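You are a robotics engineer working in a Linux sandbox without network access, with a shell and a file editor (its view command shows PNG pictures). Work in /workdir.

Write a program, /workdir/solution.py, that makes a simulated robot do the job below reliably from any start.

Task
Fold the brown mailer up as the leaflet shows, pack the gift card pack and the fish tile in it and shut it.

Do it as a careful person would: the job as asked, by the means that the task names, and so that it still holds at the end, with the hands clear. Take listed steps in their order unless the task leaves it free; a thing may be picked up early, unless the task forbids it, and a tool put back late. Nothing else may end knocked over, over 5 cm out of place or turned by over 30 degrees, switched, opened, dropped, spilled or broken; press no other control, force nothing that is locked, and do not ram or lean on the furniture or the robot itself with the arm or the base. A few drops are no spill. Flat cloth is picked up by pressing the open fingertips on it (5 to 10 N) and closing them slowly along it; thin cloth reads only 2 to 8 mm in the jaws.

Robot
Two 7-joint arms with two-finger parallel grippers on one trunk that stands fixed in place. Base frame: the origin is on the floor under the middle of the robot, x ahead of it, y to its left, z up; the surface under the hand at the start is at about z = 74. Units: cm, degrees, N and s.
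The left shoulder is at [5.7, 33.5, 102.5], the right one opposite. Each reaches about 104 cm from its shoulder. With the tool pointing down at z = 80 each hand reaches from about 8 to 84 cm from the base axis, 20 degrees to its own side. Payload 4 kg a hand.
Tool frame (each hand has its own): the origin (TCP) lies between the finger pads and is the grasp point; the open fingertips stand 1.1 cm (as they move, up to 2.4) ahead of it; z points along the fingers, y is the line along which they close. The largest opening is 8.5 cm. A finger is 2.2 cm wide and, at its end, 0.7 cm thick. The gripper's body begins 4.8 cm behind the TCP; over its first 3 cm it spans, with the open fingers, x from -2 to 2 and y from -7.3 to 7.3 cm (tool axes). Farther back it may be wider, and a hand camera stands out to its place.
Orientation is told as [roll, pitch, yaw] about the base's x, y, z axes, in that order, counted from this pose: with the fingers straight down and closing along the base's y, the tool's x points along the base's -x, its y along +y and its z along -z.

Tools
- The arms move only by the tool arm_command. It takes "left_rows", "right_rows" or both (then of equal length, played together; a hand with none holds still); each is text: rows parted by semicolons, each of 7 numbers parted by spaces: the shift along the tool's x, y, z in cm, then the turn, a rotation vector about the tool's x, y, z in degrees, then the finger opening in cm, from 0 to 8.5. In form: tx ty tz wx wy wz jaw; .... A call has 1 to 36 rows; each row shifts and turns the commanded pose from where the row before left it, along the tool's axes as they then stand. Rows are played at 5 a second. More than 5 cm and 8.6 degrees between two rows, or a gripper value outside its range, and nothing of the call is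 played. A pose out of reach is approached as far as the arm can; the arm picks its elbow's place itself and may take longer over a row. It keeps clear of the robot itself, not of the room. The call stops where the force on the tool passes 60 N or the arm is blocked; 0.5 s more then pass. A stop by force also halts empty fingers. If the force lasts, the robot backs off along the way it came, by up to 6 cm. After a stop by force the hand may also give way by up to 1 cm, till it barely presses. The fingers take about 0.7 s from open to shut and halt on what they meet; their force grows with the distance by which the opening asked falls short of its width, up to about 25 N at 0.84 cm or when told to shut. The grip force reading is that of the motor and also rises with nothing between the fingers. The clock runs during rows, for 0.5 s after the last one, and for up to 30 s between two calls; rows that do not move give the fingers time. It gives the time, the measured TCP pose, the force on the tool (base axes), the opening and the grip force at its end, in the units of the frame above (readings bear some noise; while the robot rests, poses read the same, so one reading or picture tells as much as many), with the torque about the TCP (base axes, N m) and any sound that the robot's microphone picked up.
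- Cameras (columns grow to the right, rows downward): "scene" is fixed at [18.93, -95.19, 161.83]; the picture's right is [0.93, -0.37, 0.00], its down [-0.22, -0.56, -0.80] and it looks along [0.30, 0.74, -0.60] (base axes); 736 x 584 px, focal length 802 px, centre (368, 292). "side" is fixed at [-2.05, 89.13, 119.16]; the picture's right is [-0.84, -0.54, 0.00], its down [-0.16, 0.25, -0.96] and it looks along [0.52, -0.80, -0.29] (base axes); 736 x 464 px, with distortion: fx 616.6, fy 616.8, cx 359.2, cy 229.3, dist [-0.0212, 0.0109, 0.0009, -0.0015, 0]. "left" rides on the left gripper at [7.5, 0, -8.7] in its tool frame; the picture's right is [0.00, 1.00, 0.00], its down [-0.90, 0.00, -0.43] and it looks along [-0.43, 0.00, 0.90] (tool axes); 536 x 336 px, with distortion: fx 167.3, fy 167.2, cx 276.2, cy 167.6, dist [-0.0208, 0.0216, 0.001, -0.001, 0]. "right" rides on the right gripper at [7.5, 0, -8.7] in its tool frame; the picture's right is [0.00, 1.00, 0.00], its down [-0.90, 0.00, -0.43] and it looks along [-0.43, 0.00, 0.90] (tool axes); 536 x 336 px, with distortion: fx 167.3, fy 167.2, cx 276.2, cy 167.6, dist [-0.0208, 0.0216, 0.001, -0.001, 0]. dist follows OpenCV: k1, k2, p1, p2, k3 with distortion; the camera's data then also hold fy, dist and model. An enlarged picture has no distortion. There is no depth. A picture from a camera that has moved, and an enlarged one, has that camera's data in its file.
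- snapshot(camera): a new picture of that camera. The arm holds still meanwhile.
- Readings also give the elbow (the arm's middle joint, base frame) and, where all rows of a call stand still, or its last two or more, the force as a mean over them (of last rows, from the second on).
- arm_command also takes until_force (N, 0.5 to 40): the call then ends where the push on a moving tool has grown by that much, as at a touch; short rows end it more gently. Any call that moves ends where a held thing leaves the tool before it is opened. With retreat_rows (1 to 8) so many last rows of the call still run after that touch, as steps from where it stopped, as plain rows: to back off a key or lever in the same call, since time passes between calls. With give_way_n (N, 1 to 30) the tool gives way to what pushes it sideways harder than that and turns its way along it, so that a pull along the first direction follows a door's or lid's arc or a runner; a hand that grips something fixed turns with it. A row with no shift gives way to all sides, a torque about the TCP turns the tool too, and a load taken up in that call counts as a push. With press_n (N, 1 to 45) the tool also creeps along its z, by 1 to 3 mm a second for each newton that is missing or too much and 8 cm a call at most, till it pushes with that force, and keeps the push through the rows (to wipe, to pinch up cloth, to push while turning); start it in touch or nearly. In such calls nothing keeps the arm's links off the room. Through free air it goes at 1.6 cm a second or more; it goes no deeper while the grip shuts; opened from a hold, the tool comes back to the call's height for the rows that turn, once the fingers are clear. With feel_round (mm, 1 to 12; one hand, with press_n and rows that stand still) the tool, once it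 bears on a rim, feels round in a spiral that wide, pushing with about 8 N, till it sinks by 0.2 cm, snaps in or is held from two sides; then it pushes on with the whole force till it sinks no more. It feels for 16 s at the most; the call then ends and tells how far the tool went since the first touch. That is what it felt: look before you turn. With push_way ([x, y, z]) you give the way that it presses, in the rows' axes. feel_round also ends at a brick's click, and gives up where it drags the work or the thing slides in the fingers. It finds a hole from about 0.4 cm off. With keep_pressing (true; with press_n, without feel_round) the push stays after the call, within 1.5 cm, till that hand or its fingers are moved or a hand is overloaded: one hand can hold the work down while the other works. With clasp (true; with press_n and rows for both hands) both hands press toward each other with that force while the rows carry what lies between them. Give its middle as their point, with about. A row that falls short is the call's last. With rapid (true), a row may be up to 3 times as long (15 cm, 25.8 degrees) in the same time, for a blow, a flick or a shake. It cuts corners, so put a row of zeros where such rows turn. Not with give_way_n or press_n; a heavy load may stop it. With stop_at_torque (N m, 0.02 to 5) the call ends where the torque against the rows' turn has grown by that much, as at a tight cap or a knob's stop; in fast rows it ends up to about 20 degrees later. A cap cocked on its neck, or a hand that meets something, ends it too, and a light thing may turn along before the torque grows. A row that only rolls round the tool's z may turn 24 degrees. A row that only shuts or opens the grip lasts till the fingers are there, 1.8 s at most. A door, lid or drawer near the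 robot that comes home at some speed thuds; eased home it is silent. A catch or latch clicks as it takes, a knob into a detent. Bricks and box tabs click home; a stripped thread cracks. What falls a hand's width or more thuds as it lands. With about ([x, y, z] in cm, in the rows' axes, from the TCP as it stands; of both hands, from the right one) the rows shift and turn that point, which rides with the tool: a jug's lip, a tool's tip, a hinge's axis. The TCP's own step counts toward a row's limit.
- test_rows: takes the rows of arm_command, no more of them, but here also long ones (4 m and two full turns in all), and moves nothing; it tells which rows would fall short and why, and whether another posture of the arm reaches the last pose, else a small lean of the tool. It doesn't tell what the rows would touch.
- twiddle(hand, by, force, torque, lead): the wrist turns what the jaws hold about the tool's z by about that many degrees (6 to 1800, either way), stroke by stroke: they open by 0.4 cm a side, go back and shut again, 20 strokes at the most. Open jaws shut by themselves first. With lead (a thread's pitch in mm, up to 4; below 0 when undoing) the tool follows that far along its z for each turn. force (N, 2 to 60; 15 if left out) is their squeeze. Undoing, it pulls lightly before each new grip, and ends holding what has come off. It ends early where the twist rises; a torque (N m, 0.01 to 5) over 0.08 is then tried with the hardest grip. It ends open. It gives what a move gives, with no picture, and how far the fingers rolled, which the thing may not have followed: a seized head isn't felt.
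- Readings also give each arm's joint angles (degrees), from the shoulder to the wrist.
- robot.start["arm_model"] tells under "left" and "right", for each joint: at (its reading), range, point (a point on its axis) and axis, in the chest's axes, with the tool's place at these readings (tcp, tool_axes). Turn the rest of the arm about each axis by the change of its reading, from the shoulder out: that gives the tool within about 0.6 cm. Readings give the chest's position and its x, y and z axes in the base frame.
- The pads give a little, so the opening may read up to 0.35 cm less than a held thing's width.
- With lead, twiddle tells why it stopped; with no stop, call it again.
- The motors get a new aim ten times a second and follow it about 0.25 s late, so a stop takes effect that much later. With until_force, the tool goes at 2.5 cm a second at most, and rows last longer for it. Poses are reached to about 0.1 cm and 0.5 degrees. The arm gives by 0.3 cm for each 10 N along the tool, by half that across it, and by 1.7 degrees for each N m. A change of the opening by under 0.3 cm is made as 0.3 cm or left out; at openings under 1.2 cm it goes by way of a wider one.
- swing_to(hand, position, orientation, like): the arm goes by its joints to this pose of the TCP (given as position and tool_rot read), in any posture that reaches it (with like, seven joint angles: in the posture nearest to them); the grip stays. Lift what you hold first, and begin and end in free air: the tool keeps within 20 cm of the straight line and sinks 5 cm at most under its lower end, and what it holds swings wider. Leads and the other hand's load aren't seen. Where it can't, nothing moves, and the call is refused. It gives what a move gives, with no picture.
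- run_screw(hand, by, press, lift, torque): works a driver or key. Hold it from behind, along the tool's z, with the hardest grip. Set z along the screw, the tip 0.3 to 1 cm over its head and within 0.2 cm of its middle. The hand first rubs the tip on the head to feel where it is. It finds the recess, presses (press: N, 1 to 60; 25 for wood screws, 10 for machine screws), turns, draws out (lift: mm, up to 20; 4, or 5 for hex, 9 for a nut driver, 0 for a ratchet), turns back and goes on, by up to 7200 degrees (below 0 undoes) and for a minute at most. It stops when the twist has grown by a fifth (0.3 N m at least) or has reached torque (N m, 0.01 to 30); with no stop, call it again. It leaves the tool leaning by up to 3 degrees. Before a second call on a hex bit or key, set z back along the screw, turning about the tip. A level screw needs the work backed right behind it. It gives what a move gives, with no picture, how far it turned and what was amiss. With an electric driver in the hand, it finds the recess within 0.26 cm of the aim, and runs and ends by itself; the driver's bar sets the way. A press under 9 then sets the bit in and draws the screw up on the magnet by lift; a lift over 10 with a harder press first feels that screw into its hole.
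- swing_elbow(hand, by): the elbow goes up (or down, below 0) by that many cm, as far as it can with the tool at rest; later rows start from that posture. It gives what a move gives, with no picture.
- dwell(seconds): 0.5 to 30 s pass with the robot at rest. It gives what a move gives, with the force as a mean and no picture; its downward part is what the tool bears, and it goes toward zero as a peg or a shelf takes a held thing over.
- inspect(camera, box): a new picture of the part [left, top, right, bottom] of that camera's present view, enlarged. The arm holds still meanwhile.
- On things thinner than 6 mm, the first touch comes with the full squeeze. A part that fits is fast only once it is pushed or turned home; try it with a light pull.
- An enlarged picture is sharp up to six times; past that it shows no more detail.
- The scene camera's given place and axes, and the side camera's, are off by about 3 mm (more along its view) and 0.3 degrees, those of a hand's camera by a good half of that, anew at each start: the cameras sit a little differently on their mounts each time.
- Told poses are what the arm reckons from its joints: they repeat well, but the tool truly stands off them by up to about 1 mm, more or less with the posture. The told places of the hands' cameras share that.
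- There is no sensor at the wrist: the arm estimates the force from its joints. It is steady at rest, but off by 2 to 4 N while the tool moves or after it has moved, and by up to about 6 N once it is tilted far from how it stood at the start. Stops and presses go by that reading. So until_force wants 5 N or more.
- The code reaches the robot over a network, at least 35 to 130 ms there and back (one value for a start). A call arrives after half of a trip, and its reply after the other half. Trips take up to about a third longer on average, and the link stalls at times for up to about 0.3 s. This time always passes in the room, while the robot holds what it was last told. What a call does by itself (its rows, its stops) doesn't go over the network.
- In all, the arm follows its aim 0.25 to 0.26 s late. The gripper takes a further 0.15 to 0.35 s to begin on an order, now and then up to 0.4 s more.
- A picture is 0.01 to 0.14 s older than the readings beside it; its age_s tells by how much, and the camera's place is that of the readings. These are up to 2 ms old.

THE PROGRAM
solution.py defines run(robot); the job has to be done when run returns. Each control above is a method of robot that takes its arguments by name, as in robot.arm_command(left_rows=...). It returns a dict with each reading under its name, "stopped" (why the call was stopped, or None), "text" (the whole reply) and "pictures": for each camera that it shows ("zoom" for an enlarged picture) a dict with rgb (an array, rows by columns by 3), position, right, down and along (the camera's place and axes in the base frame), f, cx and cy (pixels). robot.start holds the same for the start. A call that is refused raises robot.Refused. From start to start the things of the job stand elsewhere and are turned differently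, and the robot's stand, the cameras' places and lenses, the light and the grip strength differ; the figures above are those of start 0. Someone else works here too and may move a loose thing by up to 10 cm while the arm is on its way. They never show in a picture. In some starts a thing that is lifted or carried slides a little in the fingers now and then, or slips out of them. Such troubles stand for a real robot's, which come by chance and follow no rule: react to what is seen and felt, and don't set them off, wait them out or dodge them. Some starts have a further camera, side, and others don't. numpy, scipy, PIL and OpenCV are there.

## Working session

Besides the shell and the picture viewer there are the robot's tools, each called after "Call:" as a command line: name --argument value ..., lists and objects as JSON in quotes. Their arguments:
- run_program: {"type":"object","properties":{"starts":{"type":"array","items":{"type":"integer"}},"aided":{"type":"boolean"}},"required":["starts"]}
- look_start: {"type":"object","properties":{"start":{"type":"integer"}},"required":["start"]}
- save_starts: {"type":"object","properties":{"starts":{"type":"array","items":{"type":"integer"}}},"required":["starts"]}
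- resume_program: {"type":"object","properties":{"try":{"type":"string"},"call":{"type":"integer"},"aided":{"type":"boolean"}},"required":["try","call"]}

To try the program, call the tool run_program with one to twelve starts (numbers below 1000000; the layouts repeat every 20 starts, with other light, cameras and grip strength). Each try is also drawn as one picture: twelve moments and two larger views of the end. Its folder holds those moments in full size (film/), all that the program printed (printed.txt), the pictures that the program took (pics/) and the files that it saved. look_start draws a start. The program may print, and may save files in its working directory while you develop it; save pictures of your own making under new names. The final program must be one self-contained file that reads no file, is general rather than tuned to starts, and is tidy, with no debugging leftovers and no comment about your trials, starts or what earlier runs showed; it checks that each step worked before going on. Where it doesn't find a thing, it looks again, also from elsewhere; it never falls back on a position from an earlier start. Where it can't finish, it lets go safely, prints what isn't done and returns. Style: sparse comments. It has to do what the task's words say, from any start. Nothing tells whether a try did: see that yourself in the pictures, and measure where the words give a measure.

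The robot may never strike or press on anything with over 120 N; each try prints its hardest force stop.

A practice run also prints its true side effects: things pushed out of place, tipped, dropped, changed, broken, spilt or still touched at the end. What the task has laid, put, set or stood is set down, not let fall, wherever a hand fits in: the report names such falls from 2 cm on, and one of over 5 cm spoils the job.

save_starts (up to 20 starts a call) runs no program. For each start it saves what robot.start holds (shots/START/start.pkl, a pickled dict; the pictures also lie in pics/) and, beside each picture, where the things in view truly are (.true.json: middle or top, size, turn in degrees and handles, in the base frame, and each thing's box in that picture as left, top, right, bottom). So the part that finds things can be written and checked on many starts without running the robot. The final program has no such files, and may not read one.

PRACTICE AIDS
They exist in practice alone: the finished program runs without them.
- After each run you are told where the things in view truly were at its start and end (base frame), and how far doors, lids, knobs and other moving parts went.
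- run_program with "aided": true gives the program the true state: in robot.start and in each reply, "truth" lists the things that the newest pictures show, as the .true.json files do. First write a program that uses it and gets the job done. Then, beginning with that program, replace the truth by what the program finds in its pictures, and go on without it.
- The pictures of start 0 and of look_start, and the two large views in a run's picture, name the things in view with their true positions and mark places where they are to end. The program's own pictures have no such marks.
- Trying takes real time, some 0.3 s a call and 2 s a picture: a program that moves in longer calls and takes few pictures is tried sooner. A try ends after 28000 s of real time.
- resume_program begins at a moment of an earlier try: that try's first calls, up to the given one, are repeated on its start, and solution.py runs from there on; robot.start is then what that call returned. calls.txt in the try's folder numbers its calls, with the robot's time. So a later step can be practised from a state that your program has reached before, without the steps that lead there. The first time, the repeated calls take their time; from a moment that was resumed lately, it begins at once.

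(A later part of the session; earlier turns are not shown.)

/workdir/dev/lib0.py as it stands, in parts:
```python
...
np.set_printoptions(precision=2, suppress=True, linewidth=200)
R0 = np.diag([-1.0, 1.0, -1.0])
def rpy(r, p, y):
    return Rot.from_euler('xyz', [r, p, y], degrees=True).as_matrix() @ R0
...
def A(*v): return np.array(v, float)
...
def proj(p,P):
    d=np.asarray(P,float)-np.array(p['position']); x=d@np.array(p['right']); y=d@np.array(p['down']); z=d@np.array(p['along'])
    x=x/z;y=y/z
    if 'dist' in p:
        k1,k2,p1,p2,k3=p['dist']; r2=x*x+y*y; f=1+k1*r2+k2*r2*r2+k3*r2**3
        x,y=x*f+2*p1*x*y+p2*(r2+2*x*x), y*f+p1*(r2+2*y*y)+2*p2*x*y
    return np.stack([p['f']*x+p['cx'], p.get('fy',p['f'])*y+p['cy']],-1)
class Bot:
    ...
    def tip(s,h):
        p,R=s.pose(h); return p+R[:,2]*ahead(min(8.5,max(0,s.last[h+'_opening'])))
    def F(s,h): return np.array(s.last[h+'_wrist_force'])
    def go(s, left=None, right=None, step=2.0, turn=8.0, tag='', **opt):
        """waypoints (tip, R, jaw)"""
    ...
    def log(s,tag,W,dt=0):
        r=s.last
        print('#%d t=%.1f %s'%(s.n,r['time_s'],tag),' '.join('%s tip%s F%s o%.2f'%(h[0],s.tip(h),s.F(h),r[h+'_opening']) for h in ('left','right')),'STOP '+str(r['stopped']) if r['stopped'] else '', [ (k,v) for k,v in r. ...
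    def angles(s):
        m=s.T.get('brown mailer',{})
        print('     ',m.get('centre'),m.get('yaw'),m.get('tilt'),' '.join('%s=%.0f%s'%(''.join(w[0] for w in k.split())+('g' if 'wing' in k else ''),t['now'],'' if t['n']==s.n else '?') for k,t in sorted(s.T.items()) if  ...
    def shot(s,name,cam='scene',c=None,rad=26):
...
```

```bash
cd /workdir; d=$(ls -d runs/* | tail -1); cat $d/printed.txt; ls $d $d/pics
```

```text
#1 t=2.6  l tip[42.45  9.01 85.02] F[1.2 1.2 0.6] o0.00 r tip[ 26.97 -10.04  85.03] F[0.8 1.  1.9] o0.00   rt 1.0
time_s: 2.6
left_position: [42.45, 10.03, 87.22]
left_tool_rot: [-24.9, 0.0, 0.0]
left_wrist_force: [1.2, 1.2, 0.6]
left_ft_torque: [-0.07, 0.22, -0.16]
left_opening: 0.0
left_grasp_force: 34.6
left_joint angles: [-19.9, 37.1, -51.0, 114.9, 10.0, 30.0, 149.6]
left_elbow: [29.19, 42.19, 136.38]
right_position: [26.96, -10.04, 87.45]
right_tool_rot: [-0.1, -0.2, -0.2]
right_wrist_force: [0.8, 1.0, 1.9]
right_ft_torque: [-0.05, 0.22, -0.12]
right_opening: 0.0
right_grasp_force: 34.4
right_joint angles: [13.4, 21.7, -43.4, 124.5, 22.8, 41.6, 107.8]
right_elbow: [20.91, -30.2, 141.7]
left joints allow a turn about the tool's z of: [80.0, -360.0]
right joints allow a turn about the tool's z of: [360.0, -130.0]
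chest position: [-0.01, -0.0, 102.49]
chest axes: [[1.0, 0.0, 0.0], [0.0, 1.0, 0.0], [0.0, 0.0, 1.0]]
dict_keys(['stopped', 'text', 'time_s', 'left_position', 'left_tool_rot', 'left_wrist_force', 'left_ft_torque', 'left_opening', 'left_grasp_force', 'left_joint angles', 'left_elbow', 'right_position', 'right_tool_rot', 'right_wrist_force', 'right_ft_torque', 'right_opening', 'right_grasp_force', 'right_joint angles', 'right_elbow', "left joints allow a turn about the tool's z of", "right joints allow a turn about the tool's z of", 'chest position', 'chest axes', 'truth', 'pictures'])
dict_keys([])
      [42.6, 3.7, 74.1] -90.0 0 bw=-0 fw=0 lbe=0 lfe=-0 liw=0 llwg=0 low=0 lwt=0 rbe=0? rfe=-0 riw=0 rlwg=0? row=0 rwt=0
#2 t=4.3  l tip[42.5   9.03 85.06] F[1.3 1.2 0.9] o0.00 r tip[ 26.97 -13.98  77.52] F[0.  0.7 2.8] o0.00   rt 0.7
#3 t=6.6  l tip[42.5   9.03 85.06] F[1.3 1.2 0.9] o0.00 r tip[ 26.96 -13.97  72.93] F[-0.6  0.8  2.3] o0.00   rt 0.9
time_s: 6.6
left_position: [42.5, 10.05, 87.26]
left_tool_rot: [-24.9, 0.0, 0.0]
left_wrist_force: [1.3, 1.2, 0.9]
left_ft_torque: [-0.05, 0.22, -0.15]
left_opening: 0.0
left_grasp_force: 34.8
left_joint angles: [-20.0, 37.0, -51.0, 114.8, 10.0, 30.0, 149.6]
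left_elbow: [29.2, 42.31, 136.4]
right_position: [26.96, -13.97, 75.35]
right_tool_rot: [-0.1, 0.0, -0.2]
right_wrist_force: [-0.6, 0.8, 2.3]
right_ft_torque: [-0.08, -0.02, -0.1]
right_opening: 0.0
right_grasp_force: 34.5
right_joint angles: [29.3, 35.6, -17.0, 136.7, 47.8, 13.3, 89.6]
right_elbow: [27.51, -21.6, 136.79]
right joints allow a turn about the tool's z of: [360.0, -110.0]
chest position: [-0.01, -0.0, 102.49]
chest axes: [[1.0, 0.0, 0.0], [0.0, 1.0, 0.0], [0.0, 0.0, 1.0]]
#4 t=7.4  l tip[42.5   9.03 85.06] F[1.3 1.2 0.8] o0.00 r tip[ 26.97 -13.96  72.97] F[-0.6  0.8  2.4] o0.00   rt 0.4
#5 t=8.1  l tip[42.5   9.03 85.06] F[1.3 1.2 0.8] o0.00 r tip[ 26.98 -13.96  72.98] F[-0.3  1.   2.4] o0.00   rt 0.3
#6 t=8.9 0.1 l tip[42.5   9.03 85.06] F[1.3 1.2 0.9] o0.00 r tip[ 26.98 -13.96  73.11] F[-0.2  0.1  1.9] o0.00   rt 0.3
#7 t=9.7 0.2 l tip[42.5   9.03 85.06] F[1.3 1.2 0.9] o0.00 r tip[ 26.97 -13.97  73.2 ] F[ 0.  -0.2  0.9] o0.00   rt 0.3
#8 t=10.4 0.3 l tip[42.5   9.03 85.06] F[1.4 1.2 0.9] o0.00 r tip[ 26.98 -13.97  73.35] F[-0.2  1.1  1.4] o0.00   rt 0.3
#9 t=11.2 0.2 l tip[42.5   9.03 85.06] F[1.4 1.2 0.8] o0.00 r tip[ 26.98 -13.97  73.21] F[-0.5  0.5  1.8] o0.00   rt 0.3
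#10 t=11.9 0.1 l tip[42.5   9.03 85.06] F[1.4 1.2 0.9] o0.00 r tip[ 26.97 -13.94  73.11] F[-0.6 -0.1  2.7] o0.00   rt 0.3
#11 t=12.7 0 l tip[42.5   9.03 85.06] F[1.3 1.2 0.9] o0.00 r tip[ 26.96 -13.97  73.01] F[-0.5  0.   2.7] o0.00   rt 0.5
#12 t=13.4 -0.1 l tip[42.5   9.03 85.06] F[1.4 1.2 0.9] o0.00 r tip[ 26.97 -13.97  72.87] F[-0.5  1.6  2.6] o0.00   rt 0.4
#13 t=14.2 -0.2 l tip[42.5   9.03 85.06] F[1.4 1.2 0.8] o0.00 r tip[ 26.96 -13.95  72.78] F[0.  0.6 2.6] o0.00   rt 0.4
#14 t=14.9 -0.3 l tip[42.5   9.03 85.06] F[1.4 1.3 0.9] o0.00 r tip[ 26.94 -13.95  72.67] F[0.2 0.5 2.3] o0.00   rt 0.3
time_s: 16.4
left_position: [42.5, 10.05, 87.26]
left_tool_rot: [-24.9, 0.0, 0.0]
left_wrist_force: [1.4, 1.2, 0.9]
left_mean force: [1.36, 1.17, 0.84]
left_ft_torque: [-0.05, 0.22, -0.16]
left_opening: 0.0
left_grasp_force: 34.3
left_joint angles: [-20.0, 37.0, -51.0, 114.8, 10.0, 30.0, 149.6]
left_elbow: [29.2, 42.31, 136.4]
right_position: [26.95, -13.96, 75.1]
right_tool_rot: [0.0, 0.0, -0.2]
right_wrist_force: [-0.1, 0.5, 2.2]
right_mean force: [0.11, 0.47, 2.13]
right_ft_torque: [-0.01, 0.06, -0.15]
right_opening: 0.0
right_grasp_force: 35.0
right_joint angles: [30.2, 35.9, -15.8, 136.9, 48.5, 12.3, 88.9]
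right_elbow: [27.5, -21.11, 136.68]
chest position: [-0.01, -0.0, 102.49]
chest axes: [[1.0, 0.0, 0.0], [0.0, 1.0, 0.0], [0.0, 0.0, 1.0]] 0.6081130504608154
{'stopped': None, 'text': "right hand would fall short: row 3 (row 3: the arm would meet the robot's body; short by 77.9 cm and 0.0 degrees; no clear posture reaches the last pose from here)", 'right hand would fall short': "row 3 (row 3: the arm would meet the robot's body; short by 77.9 cm and 0.0 degrees; no clear posture reaches the last pose from here)", 'truth': [{'name': 'brown mailer', 'centre': [42.6, 3.7, 74.1], 'size': [19.6, 12.3, 0.3], 'yaw': -90.0, 'tilt': 0, 'foot_top_z': [74.0, 74.3]}, {'name': 'gift card pack', 'centre': [72.9, -19.5, 74.8], 'size': [5.5, 8.8, 1.6], 'yaw': 13.0, 'tilt': 0, 'foot_top_z': [74.0, 75.6]}, {'name': 'brown mailer inside', 'top': [43.0, 3.7, 74.3], 'size': [15.2, 9.6], 'yaw': -90.0}, {'name': 'fish tile', 'centre': [68.4, 24.0, 74.8], 'size': [5.4, 6.8, 1.6], 'yaw': 93.0, 'tilt': 0, 'foot_top_z': [74.0, 75.6]}, {'name': 'brown mailer right front ear', 'centre': [33.5, -8.5, 74.1], 'handles': [[33.9, -10.7, 74.1]], 'moves': 'turns', 'axis': [-1.0, 0.0, 0.0], 'pivot': [33.3, -5.8, 74.1], 'now': -0.0, 'shut_open': [90.0, 0.0]}, {'name': 'brown mailer left outer wall', 'centre': [42.7, 16.6, 74.1], 'moves': 'turns', 'axis': [1.0, 0.0, 0.0], 'pivot': [42.7, 13.5, 74.1], 'now': 0.0, 'shut_open': [90.0, 0.0]}, {'name': 'brown mailer right wall top', 'centre': [42.6, -12.6, 74.1], 'moves': 'turns', 'axis': [-1.0, 0.0, 0.0], 'pivot': [42.6, -12.3, 74.1], 'now': 0.0, 'shut_open': [90.0, 0.0]}, {'name': 'brown mailer right inner wall', 'centre': [42.5, -16.0, 74.1], 'handles': [[42.5, -18.2, 74.1]], 'moves': 'turns', 'axis': [-1.0, 0.0, 0.0], 'pivot': [42.6, -13.0, 74.1], 'now': 0.0,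 'shut_open': [90.0, 0.0]}, {'name': 'brown mailer right outer wall', 'centre': [42.6, -9.2, 74.1], 'moves': 'turns', 'axis': [-1.0, 0.0, 0.0], 'pivot': [42.6, -6.2, 74.1], 'now': 0.0, 'shut_open': [90.0, 0.0]}, {'name': 'brown mailer left wall top', 'centre': [42.7, 19.9, 74.1], 'moves': 'turns', 'axis': [1.0, 0.0, 0.0], 'pivot': [42.7, 19.6, 74.1], 'now': 0.0, 'shut_open': [90.0, 0.0]}, {'name': 'brown mailer left front ear', 'centre': [33.6, 15.9, 74.1], 'handles': [[34.0, 18.1, 74.1]], 'moves': 'turns', 'axis': [1.0, 0.0, 0.0], 'pivot': [33.4, 13.2, 74.1], 'now': -0.0, 'shut_open': [90.0, 0.0]}, {'name': 'brown mailer left back ear', 'centre': [51.8, 15.8, 74.1], 'handles': [[51.4, 18.1, 74.1]], 'moves': 'turns', 'axis': [1.0, 0.0, 0.0], 'pivot': [52.0, 13.1, 74.1], 'now': 0.0, 'shut_open': [90.0, 0.0]}, {'name': 'brown mailer front wall', 'centre': [33.5, 3.7, 74.1], 'moves': 'turns', 'axis': [0.0, 1.0, 0.0], 'pivot': [36.5, 3.7, 74.1], 'now': 0.0, 'shut_open': [90.0, 0.0]}, {'name': 'brown mailer back wall', 'centre': [51.9, 3.6, 74.1], 'moves': 'turns', 'axis': [0.0, -1.0, 0.0], 'pivot': [48.8, 3.6, 74.1], 'now': -0.0, 'shut_open': [90.0, 0.0]}, {'name': 'brown mailer left inner wall', 'centre': [42.7, 23.3, 74.1], 'handles': [[42.7, 25.5, 74.1]], 'moves': 'turns', 'axis': [1.0, 0.0, 0.0], 'pivot': [42.7, 20.3, 74.1], 'now': 0.0, 'shut_open': [90.0, 0.0]}, {'name': 'brown mailer left lid wing', 'centre': [61.1, 14.5, 74.1], 'handles': [[62.4, 16.7, 74.1]], 'moves': 'turns', 'axis': [1.0, 0.0, 0.0], 'pivot': [60.8, 12.3, 74.1], 'now': 0.0, 'shut_open': [90.0, 0.0]}], 'pictures': {}} 0.5703926086425781
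runs/003_start19:
calls.txt
film
film.png
pics
printed.txt
s015_a.png
s016_b.png
solution.py

runs/003_start19/pics:
000_left.json
000_left.png
000_right.json
000_right.png
000_scene.json
000_scene.png
000_side.json
000_side.png
019_zoom.json
019_zoom.png
020_zoom.json
020_zoom.png
```

```bash
cd /workdir; cat > dev/mont.py <<'EOF'
import sys,glob,os
from PIL import Image, ImageDraw
# usage: mont.py run pattern cols width
run=sys.argv[1] if len(sys.argv)>1 else '-1'
runs=sorted(glob.glob('/workdir/runs/*'),key=lambda s:int(os.path.basename(s).split('_')[0]))
d=runs[int(run)] if run.startswith('-') else [r for r in runs if int(os.path.basename(r).split('_')[0])==int(run)][0]
pats=(sys.argv[2] if len(sys.argv)>2 else 's*.png').split(',')
fs=[f for p in pats for f in sorted(glob.glob(d+'/'+p))]
cols=int(sys.argv[3]) if len(sys.argv)>3 else 3
w=int(sys.argv[4]) if len(sys.argv)>4 else 560
ims=[Image.open(f).convert('RGB') for f in fs]
ims=[i.resize((w,int(i.height*w/i.width)),Image.LANCZOS) for i in ims]
rows=[ims[i:i+cols] for i in range(0,len(ims),cols)]
W=Image.new('RGB',(w*min(cols,len(ims)),sum(max(i.height for i in r) for r in rows))); y=0;k=0
for r in rows:
    for j,i in enumerate(r):
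        ImageDraw.Draw(i).text((4,4),os.path.basename(fs[k]),fill=(255,255,0)); k+=1
        W.paste(i,(j*w,y))
    y+=max(i.height for i in r)
W.save('/tmp/a.png'); print(d,len(fs),W.size)
EOF
python3 dev/mont.py -1 's*.png,pics/000_scene.png,pics/000_right.png' 2 736
```

```text
/workdir/runs/003_start19 4 (1472, 1168)
```

View /tmp/a.png

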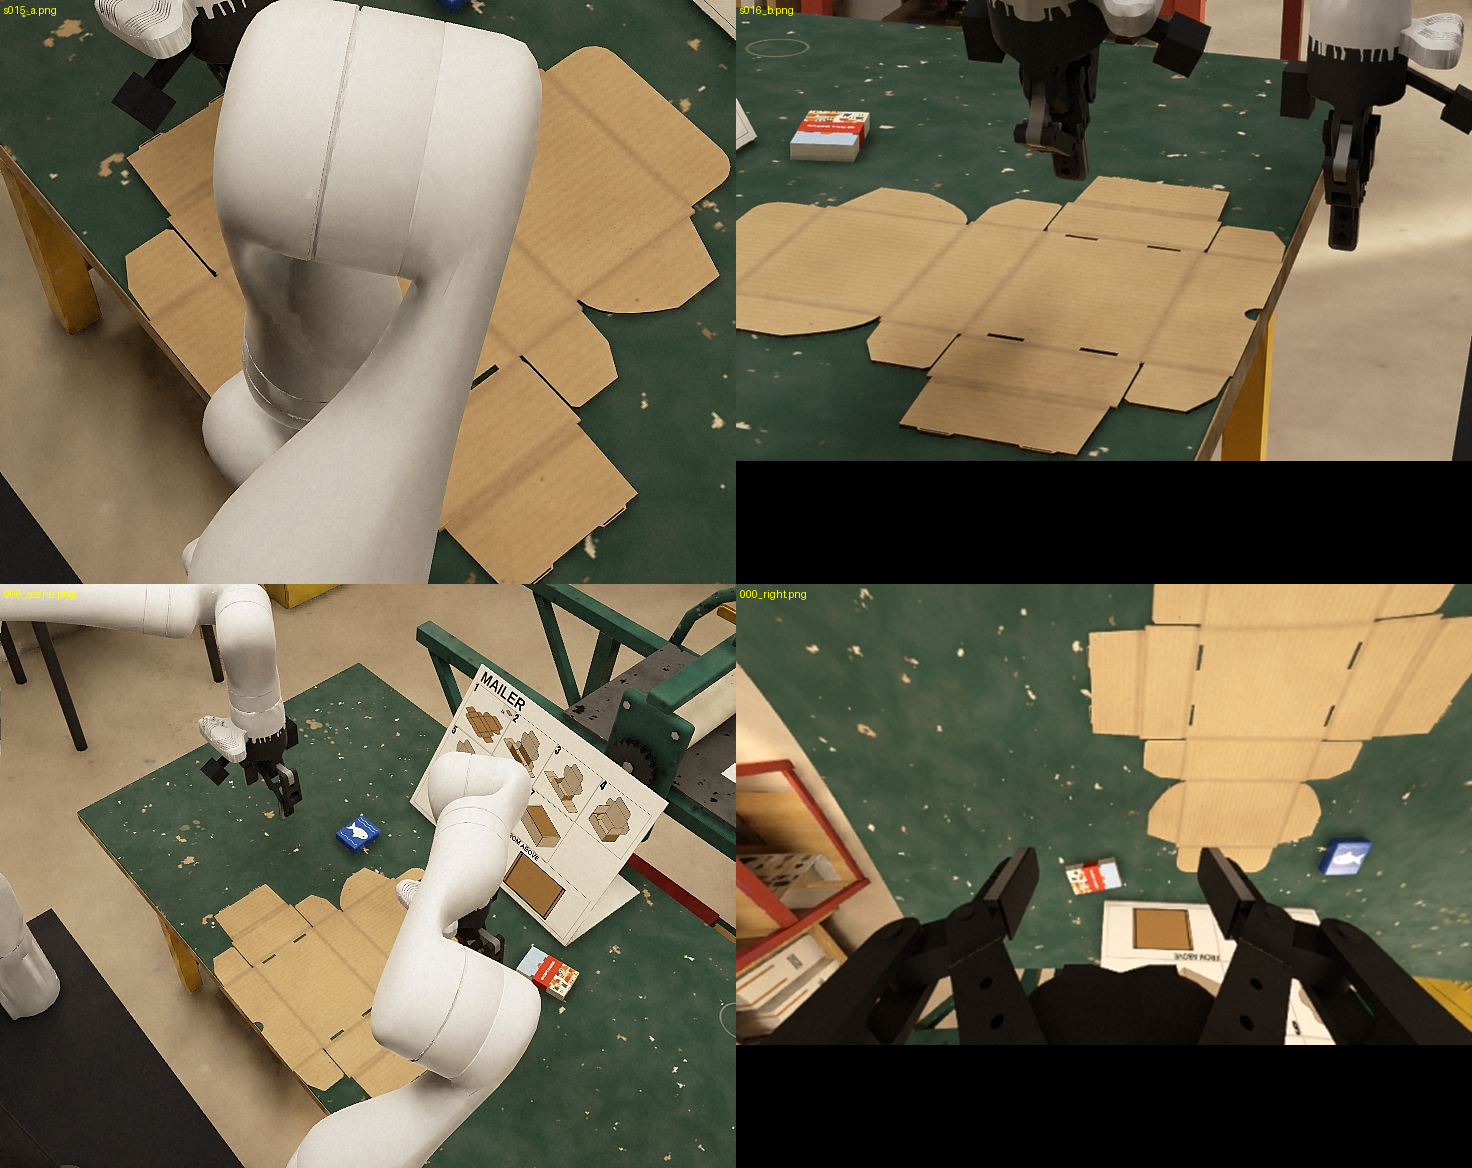

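```bash
cd /workdir; cat > dev/over.py <<'EOF'
import pickle,cv2,sys,numpy as np
sys.path.insert(0,'dev')
from lib0 import proj
from PIL import Image
s=3.0
X,Y=np.meshgrid(np.arange(110,5,-1/s),np.arange(62,-62,-1/s),indexing='ij')
P=np.stack([X,Y,X*0+74.2],-1)
ims=[]
for i in range(20):
    S=pickle.load(open(f'shots/{i}/start.pkl','rb'))
    p=S['pictures']['scene']; q=proj(p,P).astype('f4')
    im=cv2.remap(p['rgb'],q[...,0],q[...,1],cv2.INTER_LINEAR)
    for x in range(20,110,20):
        cv2.line(im,(0,int((110-x)*s)),(im.shape[1],int((110-x)*s)),(0,255,255),1); cv2.putText(im,str(x),(0,int((110-x)*s)),0,.4,(255,255,0))
    cv2.line(im,(int(62*s),0),(int(62*s),999),(0,255,255),1)
    cv2.putText(im,str(i),(330,20),0,.8,(255,0,0),2)
    ims.append(im)
Image.fromarray(np.vstack([np.hstack(ims[i:i+5]) for i in range(0,20,5)])).save('/tmp/a.png')
EOF
python3 dev/over.py
```

```text
(no output)
```

View /tmp/a.png

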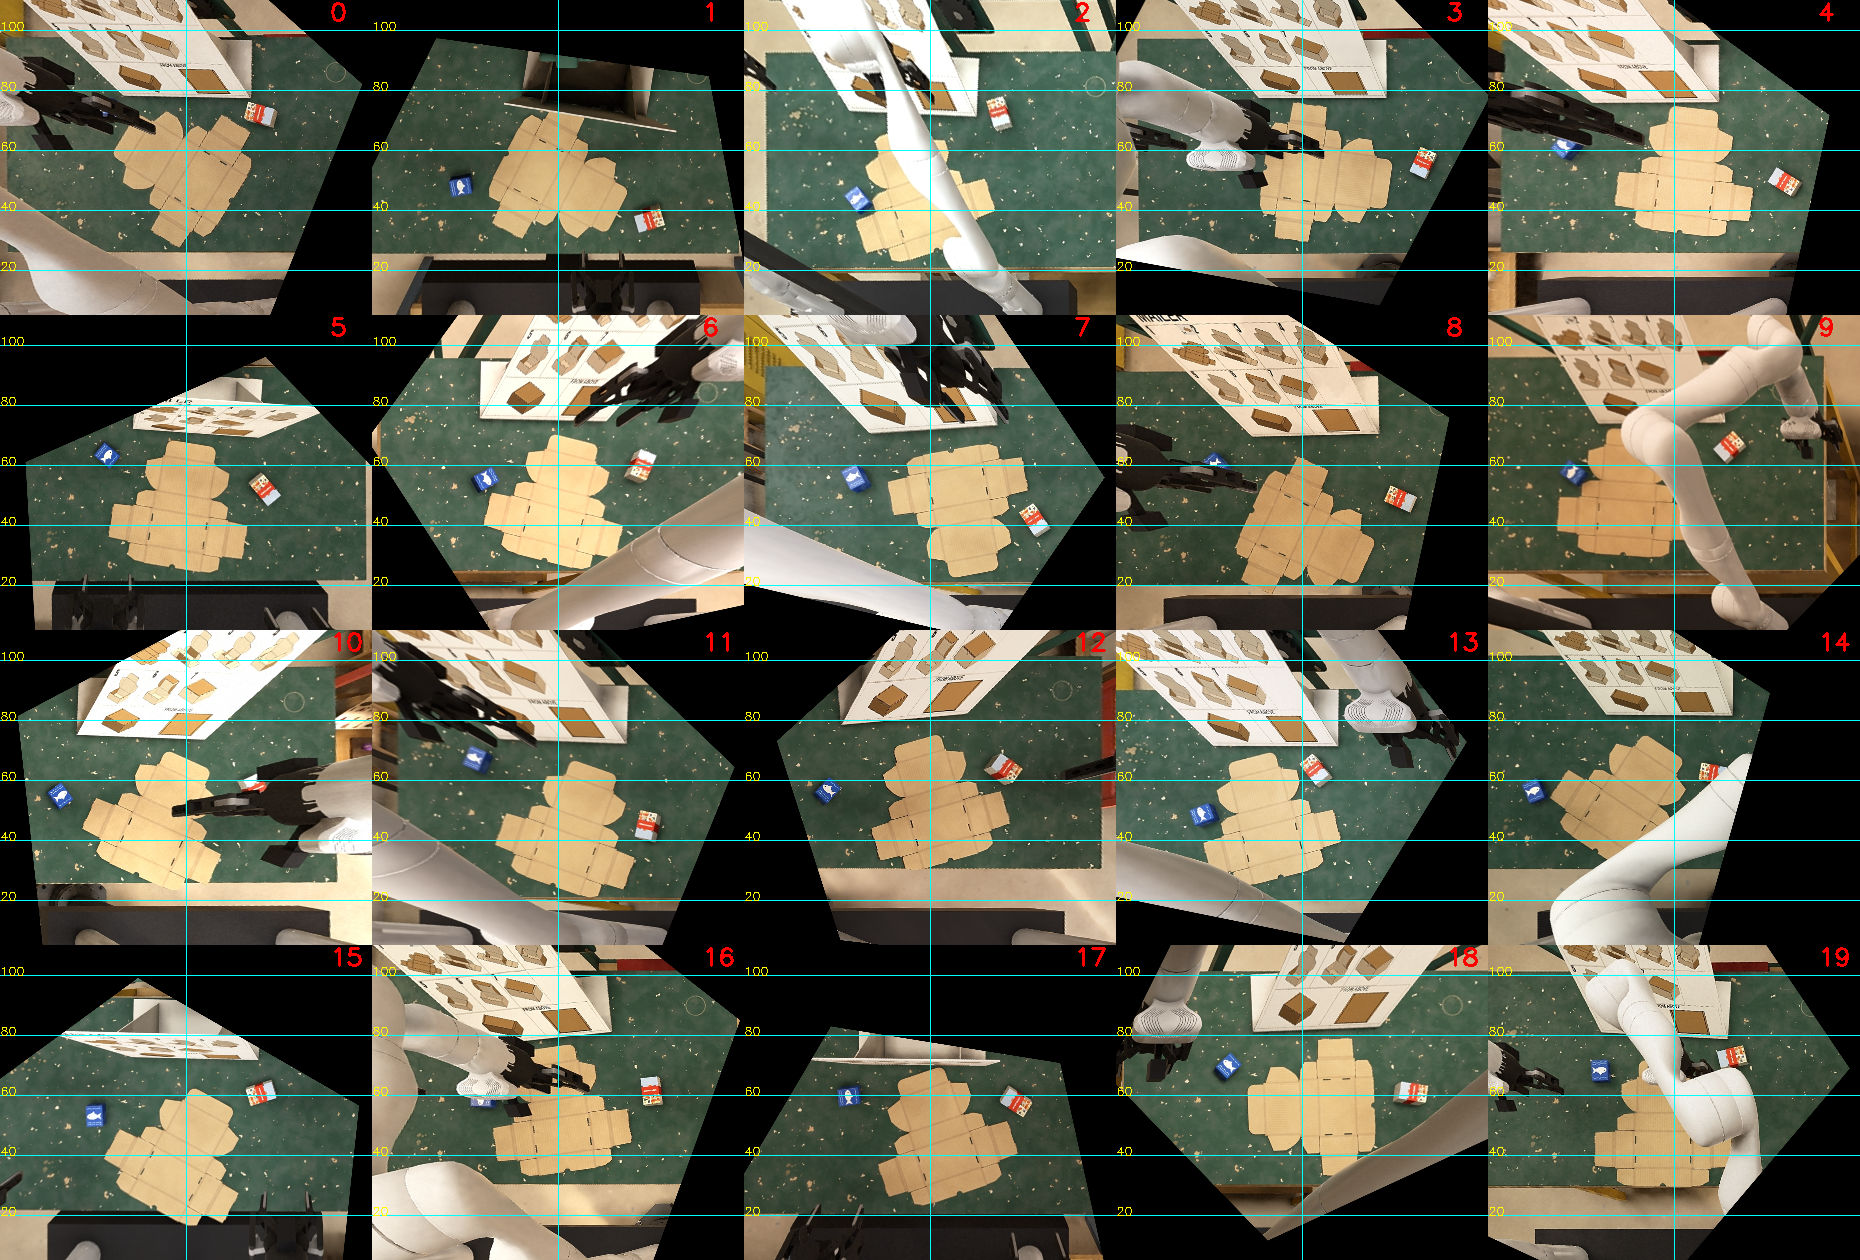

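```bash
cd /workdir; cat > dev/e2.py <<'EOF'
def run(robot):
    b=Bot(robot)
    D=rpy(0,0,0); L=rpy(-20,0,0)
    c=A(42.6,3.7,74)
    b.go(left=(c+A(2,5,4),L,0),right=((42.6,-24,78),D,0),step=3)
    b.go(right=((42.6,-24,73),D,0),until_force=5,step=.5)
    b.go(right=(None,None,None))
    p=b.tip('right')
    for dz in (-.1,-.2,-.3,0,.1,.2,.3):
        b.go(right=(p+A(0,0,dz),D,0),tag=str(dz))
    b.go(left=(c+A(2,5,-1),L,0),until_force=8,step=.5)
    b.go(left=(None,None,None))
    # front wall by its edge
    b.go(right=[((42.6,-24,79),D,0),((28,-2,79),D,0),((28,-2,73.8),D,0)])
    b.go(right=((31,-2,73.8),D,0),until_force=5,step=.2)
    b.angles()
    p=b.tip('right')
    for th in (5,10,20,30,45):
        t=np.radians(th)
        b.go(right=(p+A(6.1*(1-np.cos(t)),0,6.1*np.sin(t)),D,0),step=.3,tag=str(th)); b.angles()
    b.shot('b',cam='side',c=(38,3,78),rad=20)
    b.go(right=(b.tip('right')+A(-4,0,0),D,0),step=1); b.angles()
    b.shot('b',cam='side',c=(38,3,78),rad=20)
EOF
cat dev/lib0.py dev/e2.py > solution.py; cat > dev/last.sh <<'EOF'
d=$(ls -d /workdir/runs/* | sort -t/ -k4 -n | tail -${1:-1} | head -1); echo $d; cat $d/printed.txt
EOF
```

```text
(no output)
```

Call:
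run_program --starts '[19]' --aided true

```text
start 19: the program ran to its end; ended at 29 s after 22 calls; force stops 0; side effects: mailer is still touched; picture: runs/004_start19/film.png
truly, at the start (base frame, cm): brown mailer middle [42.6, 3.7, 74.1], turned -90.0 degrees; gift card pack middle [72.9, -19.5, 74.8], turned 13.0 degrees; brown mailer inside top [43.0, 3.7, 74.3], turned -90.0 degrees; fish tile middle [68.4, 24.0, 74.8], turned 93.0 degrees; brown mailer right back ear middle [51.7, -8.6, 74.1], turned to 0.0 degrees (shut 90.0, open 0.0); brown mailer right inner wall middle [42.5, -16.0, 74.1], turned to 0.0 degrees (shut 90.0, open 0.0); brown mailer right wall top middle [42.6, -12.6, 74.1], turned to 0.0 degrees (shut 90.0, open 0.0); brown mailer left inner wall middle [42.7, 23.3, 74.1], turned to 0.0 degrees (shut 90.0, open 0.0); brown mailer left back ear middle [51.8, 15.8, 74.1], turned to 0.0 degrees (shut 90.0, open 0.0); brown mailer left wall top middle [42.7, 19.9, 74.1], turned to 0.0 degrees (shut 90.0, open 0.0); brown mailer right outer wall middle [42.6, -9.2, 74.1], turned to 0.0 degrees (shut 90.0, open 0.0); brown mailer left outer wall middle [42.7, 16.6, 74.1], turned to 0.0 degrees (shut 90.0, open 0.0); brown mailer right lid wing middle [61.0, -7.4, 74.1], turned to 0.0 degrees (shut 90.0, open 0.0); brown mailer left lid wing middle [61.1, 14.5, 74.1], turned to 0.0 degrees (shut 90.0, open 0.0); brown mailer left front ear middle [33.6, 15.9, 74.1], turned to -0.0 degrees (shut 90.0, open 0.0); brown mailer back wall middle [51.9, 3.6, 74.1], turned to -0.0 degrees (shut 90.0, open 0.0)
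truly, at the end (base frame, cm): brown mailer middle [42.8, 3.7, 74.1], turned -90.0 degrees; gift card pack middle [72.9, -19.5, 74.8], turned 13.0 degrees; brown mailer inside top [43.2, 3.7, 74.3], turned -90.0 degrees; fish tile middle [68.4, 24.0, 74.8], turned 93.0 degrees; brown mailer left outer wall middle [42.8, 16.6, 74.2], turned to 0.0 degrees (shut 90.0, open 0.0); brown mailer back wall middle [52.0, 3.7, 74.1], turned to -0.0 degrees (shut 90.0, open 0.0); brown mailer left back ear middle [51.8, 15.9, 74.2], turned to 0.0 degrees (shut 90.0, open 0.0); brown mailer front wall middle [33.6, 3.7, 74.1], turned to 0.0 degrees (shut 90.0, open 0.0); brown mailer left wall top middle [42.8, 19.9, 74.2], turned to -0.0 degrees (shut 90.0, open 0.0); brown mailer right front ear middle [33.7, -8.6, 74.2], turned to 0.0 degrees (shut 90.0, open 0.0); brown mailer left front ear middle [33.7, 15.9, 74.2], turned to 0.0 degrees (shut 90.0, open 0.0); brown mailer left inner wall middle [42.8, 23.3, 74.2], turned to -0.0 degrees (shut 90.0, open 0.0); brown mailer left lid wing middle [61.1, 14.6, 74.2], turned to 0.0 degrees (shut 90.0, open 0.0); brown mailer lid middle [61.0, 3.6, 74.1], turned to 0.0 degrees (shut 90.0, open 0.0); brown mailer right outer wall middle [42.7, -9.2, 74.2], turned to 0.0 degrees (shut 90.0, open 0.0); brown mailer right back ear middle [51.8, -8.6, 74.2], turned to 0.0 degrees (shut 90.0, open 0.0)
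truly, parts that move: brown mailer right back ear turns from 90 (shut) to 0 (open) degrees: 0 at the start, 0 to 0 on the way, 0 at the end; brown mailer right inner wall turns from 90 (shut) to 0 (open) degrees: 0 at the start, 0 to 0 on the way, -0 at the end; brown mailer right wall top turns from 90 (shut) to 0 (open) degrees: 0 at the start, 0 to 0 on the way, -0 at the end; brown mailer left inner wall turns from 90 (shut) to 0 (open) degrees: 0 at the start, 0 to 0 on the way, -0 at the end; brown mailer left back ear turns from 90 (shut) to 0 (open) degrees: 0 at the start, 0 to 0 on the way, 0 at the end; brown mailer left wall top turns from 90 (shut) to 0 (open) degrees: 0 at the start, 0 to 0 on the way, -0 at the end; brown mailer right outer wall turns from 90 (shut) to 0 (open) degrees: 0 at the start, 0 to 0 on the way, 0 at the end; brown mailer left outer wall turns from 90 (shut) to 0 (open) degrees: 0 at the start, 0 to 0 on the way, 0 at the end
F[ 1.7  0.  -0.4] o0.00 r tip[ 42.6  -24.04  74.28] F[-0.3  0.8  2. ] o0.00   rt 0.3
#11 t=13.5  l tip[44.49  8.72 74.36] F[0.6 0.1 2.4] o0.00 r tip[ 42.58 -24.04  74.27] F[-0.3  1.2  2.3] o0.00 STOP stopped in row 10 (left hand): the force on the tool changed by as much as was asked; the commanded pose now lies on the row's line, as far along as the tool got  rt 1.5
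#12 t=14.2  l tip[44.49  8.72 74.36] F[ 0.3 -0.1  2. ] o0.00 r tip[ 42.58 -24.04  74.27] F[0.  1.4 2.1] o0.00   rt 0.5
#13 t=18.8  l tip[44.5   8.71 74.36] F[ 0.4 -0.4  1.9] o0.00 r tip[28.12 -1.98 73.74] F[1.2 0.2 2.7] o0.00   rt 3.8
#14 t=21.0  l tip[44.51  8.73 74.38] F[ 1.1 -0.4  0.5] o0.00 r tip[29.34 -1.97 73.75] F[-1.4  0.2  1.8] o0.00 STOP stopped in row 8 (right hand): the force on the tool changed by as much as was asked; the commanded pose now lies on the row's line, as far along as the tool got  rt 2.0
      [42.8, 3.7, 74.1] -90.0 0 bw=-0 fw=0 lbe=0 lfe=0 liw=-0 llwg=0 low=0 lwt=-0 l=0 rbe=0? rfe=0 riw=-0? rlwg=0? row=0 rwt=-0
#15 t=22.0 5 l tip[44.52  8.73 74.38] F[ 0.9 -0.4  0.3] o0.00 r tip[29.37 -1.98 74.29] F[0.6 1.5 0.2] o0.00   rt 0.7
      [42.8, 3.7, 74.1] -90.0 0 bw=-0 fw=0 lbe=0 lfe=0 liw=-0 llwg=0 low=0 lwt=-0 l=0 rbe=0? rfe=0 riw=-0? rlwg=0? row=0 rwt=-0
#16 t=22.9 10 l tip[44.53  8.73 74.38] F[ 0.8 -0.4  0.3] o0.00 r tip[29.44 -1.95 74.85] F[0.2 0.  1.4] o0.00   rt 0.7
      [42.8, 3.7, 74.1] -90.0 0 bw=-0 fw=0 lbe=0 lfe=0 liw=-0 llwg=0 low=0 lwt=-0 l=0 rbe=0? rfe=0 riw=-0? rlwg=0? row=0 rwt=-0
#17 t=24.3 20 l tip[44.53  8.72 74.38] F[ 0.8 -0.4  0.3] o0.00 r tip[29.69 -1.98 75.81] F[-0.4  1.2  0.9] o0.00   rt 0.9
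      [42.8, 3.7, 74.1] -90.0 0 bw=-0 fw=0 lbe=0 lfe=0 liw=-0 llwg=0 low=0 lwt=-0 l=0 rbe=0? rfe=0 riw=-0? rlwg=0? row=0 rwt=-0
#18 t=25.7 30 l tip[44.53  8.72 74.38] F[ 0.8 -0.4  0.3] o0.00 r tip[30.17 -1.94 76.76] F[-0.1  0.8  1. ] o0.00   rt 1.2
      [42.8, 3.7, 74.1] -90.0 0 bw=-0 fw=0 lbe=0 lfe=0 liw=-0 llwg=0 low=0 lwt=-0 l=0 rbe=0? rfe=0 riw=-0? rlwg=0? row=0 rwt=-0
#19 t=27.4 45 l tip[44.53  8.72 74.38] F[ 1.  -0.4  0.3] o0.00 r tip[31.11 -1.98 78.1 ] F[-1.2  0.9  1.3] o0.00   rt 1.3
      [42.8, 3.7, 74.1] -90.0 0 bw=-0 fw=0 lbe=0 lfe=0 liw=-0 llwg=0 low=0 lwt=-0 l=0 rbe=0? rfe=0 riw=-0? rlwg=0? row=0 rwt=-0
#21 t=29.3  l tip[44.53  8.73 74.38] F[ 1.  -0.4  0.3] o0.00 r tip[27.17 -2.04 78.11] F[0.6 0.7 2.6] o0.00   rt 1.2
      [42.8, 3.7, 74.1] -90.0 0 bw=-0 fw=0 lbe=0 lfe=0 liw=-0 llwg=0 low=0 lwt=-0 l=0 rbe=0 rfe=0 riw=-0? rlwg=0? row=0 rwt=-0?
```

```bash
cd /workdir; sh dev/last.sh; python3 dev/mont.py -1 's*.png' 2 736
```

```text
/workdir/runs/004_start19
#1 t=2.4  l tip[44.52  8.72 78.02] F[ 1.6 -0.4  0.4] o0.00 r tip[ 42.57 -23.95  77.97] F[1.3 0.4 2.1] o0.00   rt 0.9
#2 t=4.9  l tip[44.54  8.75 78.07] F[ 1.6  0.  -0.4] o0.00 r tip[ 42.54 -24.02  73.97] F[0.2 0.7 3.8] o0.00 STOP stopped in row 10 (right hand): the force on the tool changed by as much as was asked; the commanded pose now lies on the row's line, as far along as the tool got  rt 1.0
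#3 t=5.7  l tip[44.55  8.75 78.07] F[ 1.7  0.  -0.4] o0.00 r tip[ 42.57 -24.04  73.97] F[0.6 0.8 2.8] o0.00   rt 0.3
#4 t=6.4 -0.1 l tip[44.54  8.75 78.07] F[ 1.6  0.1 -0.3] o0.00 r tip[ 42.58 -24.04  73.96] F[-0.4  1.8  4.8] o0.00   rt 0.5
#5 t=7.2 -0.2 l tip[44.54  8.76 78.07] F[ 1.7  0.  -0.4] o0.00 r tip[ 42.58 -24.03  73.96] F[-1.   1.4  7.7] o0.00   rt 0.3
#6 t=8.0 -0.3 l tip[44.55  8.77 78.07] F[ 1.7  0.  -0.4] o0.00 r tip[ 42.58 -24.04  73.96] F[-1.6  1.  10.2] o0.00   rt 0.3
#7 t=8.7 0 l tip[44.56  8.76 78.06] F[ 1.7  0.  -0.4] o0.00 r tip[ 42.58 -24.03  73.97] F[-0.1  1.4  3.2] o0.00   rt 0.4
#8 t=9.4 0.1 l tip[44.56  8.76 78.06] F[ 1.7  0.  -0.4] o0.00 r tip[ 42.58 -24.06  74.07] F[0.4 0.8 1.5] o0.00   rt 0.4
#9 t=10.2 0.2 l tip[44.56  8.76 78.06] F[ 1.7  0.  -0.4] o0.00 r tip[ 42.58 -24.05  74.18] F[-0.4  0.7  1.6] o0.00   rt 0.3
#10 t=10.9 0.3 l tip[44.56  8.76 78.06] F[ 1.7  0.  -0.4] o0.00 r tip[ 42.6  -24.04  74.28] F[-0.3  0.8  2. ] o0.00   rt 0.3
#11 t=13.5  l tip[44.49  8.72 74.36] F[0.6 0.1 2.4] o0.00 r tip[ 42.58 -24.04  74.27] F[-0.3  1.2  2.3] o0.00 STOP stopped in row 10 (left hand): the force on the tool changed by as much as was asked; the commanded pose now lies on the row's line, as far along as the tool got  rt 1.5
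#12 t=14.2  l tip[44.49  8.72 74.36] F[ 0.3 -0.1  2. ] o0.00 r tip[ 42.58 -24.04  74.27] F[0.  1.4 2.1] o0.00   rt 0.5
#13 t=18.8  l tip[44.5   8.71 74.36] F[ 0.4 -0.4  1.9] o0.00 r tip[28.12 -1.98 73.74] F[1.2 0.2 2.7] o0.00   rt 3.8
#14 t=21.0  l tip[44.51  8.73 74.38] F[ 1.1 -0.4  0.5] o0.00 r tip[29.34 -1.97 73.75] F[-1.4  0.2  1.8] o0.00 STOP stopped in row 8 (right hand): the force on the tool changed by as much as was asked; the commanded pose now lies on the row's line, as far along as the tool got  rt 2.0
      [42.8, 3.7, 74.1] -90.0 0 bw=-0 fw=0 lbe=0 lfe=0 liw=-0 llwg=0 low=0 lwt=-0 l=0 rbe=0? rfe=0 riw=-0? rlwg=0? row=0 rwt=-0
#15 t=22.0 5 l tip[44.52  8.73 74.38] F[ 0.9 -0.4  0.3] o0.00 r tip[29.37 -1.98 74.29] F[0.6 1.5 0.2] o0.00   rt 0.7
      [42.8, 3.7, 74.1] -90.0 0 bw=-0 fw=0 lbe=0 lfe=0 liw=-0 llwg=0 low=0 lwt=-0 l=0 rbe=0? rfe=0 riw=-0? rlwg=0? row=0 rwt=-0
#16 t=22.9 10 l tip[44.53  8.73 74.38] F[ 0.8 -0.4  0.3] o0.00 r tip[29.44 -1.95 74.85] F[0.2 0.  1.4] o0.00   rt 0.7
      [42.8, 3.7, 74.1] -90.0 0 bw=-0 fw=0 lbe=0 lfe=0 liw=-0 llwg=0 low=0 lwt=-0 l=0 rbe=0? rfe=0 riw=-0? rlwg=0? row=0 rwt=-0
#17 t=24.3 20 l tip[44.53  8.72 74.38] F[ 0.8 -0.4  0.3] o0.00 r tip[29.69 -1.98 75.81] F[-0.4  1.2  0.9] o0.00   rt 0.9
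      [42.8, 3.7, 74.1] -90.0 0 bw=-0 fw=0 lbe=0 lfe=0 liw=-0 llwg=0 low=0 lwt=-0 l=0 rbe=0? rfe=0 riw=-0? rlwg=0? row=0 rwt=-0
#18 t=25.7 30 l tip[44.53  8.72 74.38] F[ 0.8 -0.4  0.3] o0.00 r tip[30.17 -1.94 76.76] F[-0.1  0.8  1. ] o0.00   rt 1.2
      [42.8, 3.7, 74.1] -90.0 0 bw=-0 fw=0 lbe=0 lfe=0 liw=-0 llwg=0 low=0 lwt=-0 l=0 rbe=0? rfe=0 riw=-0? rlwg=0? row=0 rwt=-0
#19 t=27.4 45 l tip[44.53  8.72 74.38] F[ 1.  -0.4  0.3] o0.00 r tip[31.11 -1.98 78.1 ] F[-1.2  0.9  1.3] o0.00   rt 1.3
      [42.8, 3.7, 74.1] -90.0 0 bw=-0 fw=0 lbe=0 lfe=0 liw=-0 llwg=0 low=0 lwt=-0 l=0 rbe=0? rfe=0 riw=-0? rlwg=0? row=0 rwt=-0
#21 t=29.3  l tip[44.53  8.73 74.38] F[ 1.  -0.4  0.3] o0.00 r tip[27.17 -2.04 78.11] F[0.6 0.7 2.6] o0.00   rt 1.2
      [42.8, 3.7, 74.1] -90.0 0 bw=-0 fw=0 lbe=0 lfe=0 liw=-0 llwg=0 low=0 lwt=-0 l=0 rbe=0 rfe=0 riw=-0? rlwg=0? row=0 rwt=-0?
/workdir/runs/004_start19 2 (1472, 461)
```

View /tmp/a.png

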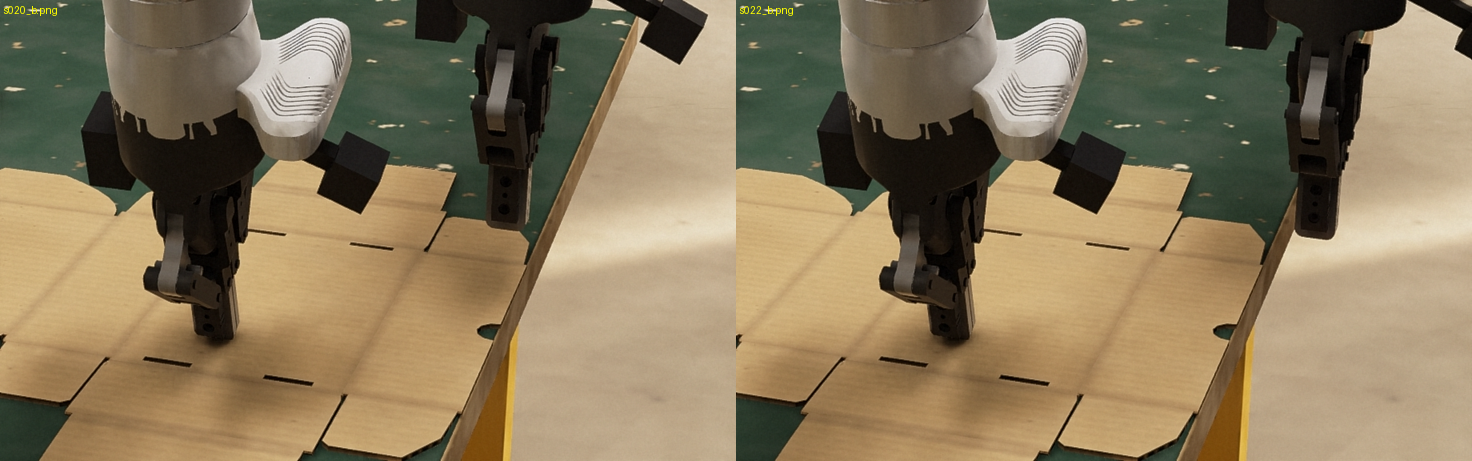

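```bash
cd /workdir; python3 - <<'EOF'
s=open('dev/lib0.py').read()
s=s.replace("R0 = np.diag","_L=open('log.txt','w')\ndef log(*a): print(*a,file=_L,flush=True)\nR0 = np.diag",1)
s=s.replace("print('#%d t=%.1f %s'%(s.n,r['time_s'],tag),' '.join('%s tip%s F%s o%.2f'%(h[0],s.tip(h),s.F(h),r[h+'_opening']) for h in ('left','right')),'STOP '+str(r['stopped']) if r['stopped'] else '', [ (k,v) for k,v in r.items() if 'sound' in k or 'hear' in k] or '','rt %.1f'%dt)",
"log('#%d %s'%(s.n,tag),' '.join('%s(%.2f %.2f %.2f) F(%.0f %.0f %.0f)%s'%(h[0],*s.tip(h),*s.F(h),' o%.2f'%r[h+'_opening'] if r[h+'_opening']>.05 else '') for h in ('left','right')),'STOP '+str(r['stopped'])[:70] if r['stopped'] else '', [ (k,v) for k,v in r.items() if 'sound' in k or 'hear' in k or 'short' in k] or '')")
s=s.replace("def angles(s):","def angles(s,only=None):").replace("print('     ',m.get","log('     ',m.get").replace("if 'now' in t))","if 'now' in t and abs(t['now'])>=0.5))")
open('dev/lib0.py','w').write(s)
EOF
sed -i 's/printed.txt/log.txt; cat $d\/printed.txt/' dev/last.sh
cat > dev/e2.py <<'EOF'
def run(robot):
    b=Bot(robot)
    D=rpy(0,0,0); L=rpy(-20,0,0)
    c=A(42.6,3.7,74)
    b.go(left=(c+A(2,5,2),L,0),right=((28,-2,79),D,0),step=3)
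    b.go(left=(c+A(2,5,0),L,0),right=((28,-2,74.08),D,0),step=1)
    b.go(right=((29.2,-2,74.08),D,0),step=.2)
    for x in (29.3,29.4,29.5):
        b.go(right=((x,-2,74.08),D,0),step=.2); b.angles()
    p=A(29.5,-2,74.08)
    for th in (5,10,20,30,45):
        t=np.radians(th)
        b.go(right=(p+A(6.1*(1-np.cos(t)),0,5*np.sin(t)),D,0),step=.3,tag=str(th)); b.angles()
    b.shot('b',cam='side',c=(38,3,78),rad=20)
    b.go(right=(b.tip('right')+A(-4,0,0),D,0),step=1); b.angles()
    b.shot('b',cam='side',c=(38,3,78),rad=20)
EOF
cat dev/lib0.py dev/e2.py > solution.py
```

```text
(no output)
```

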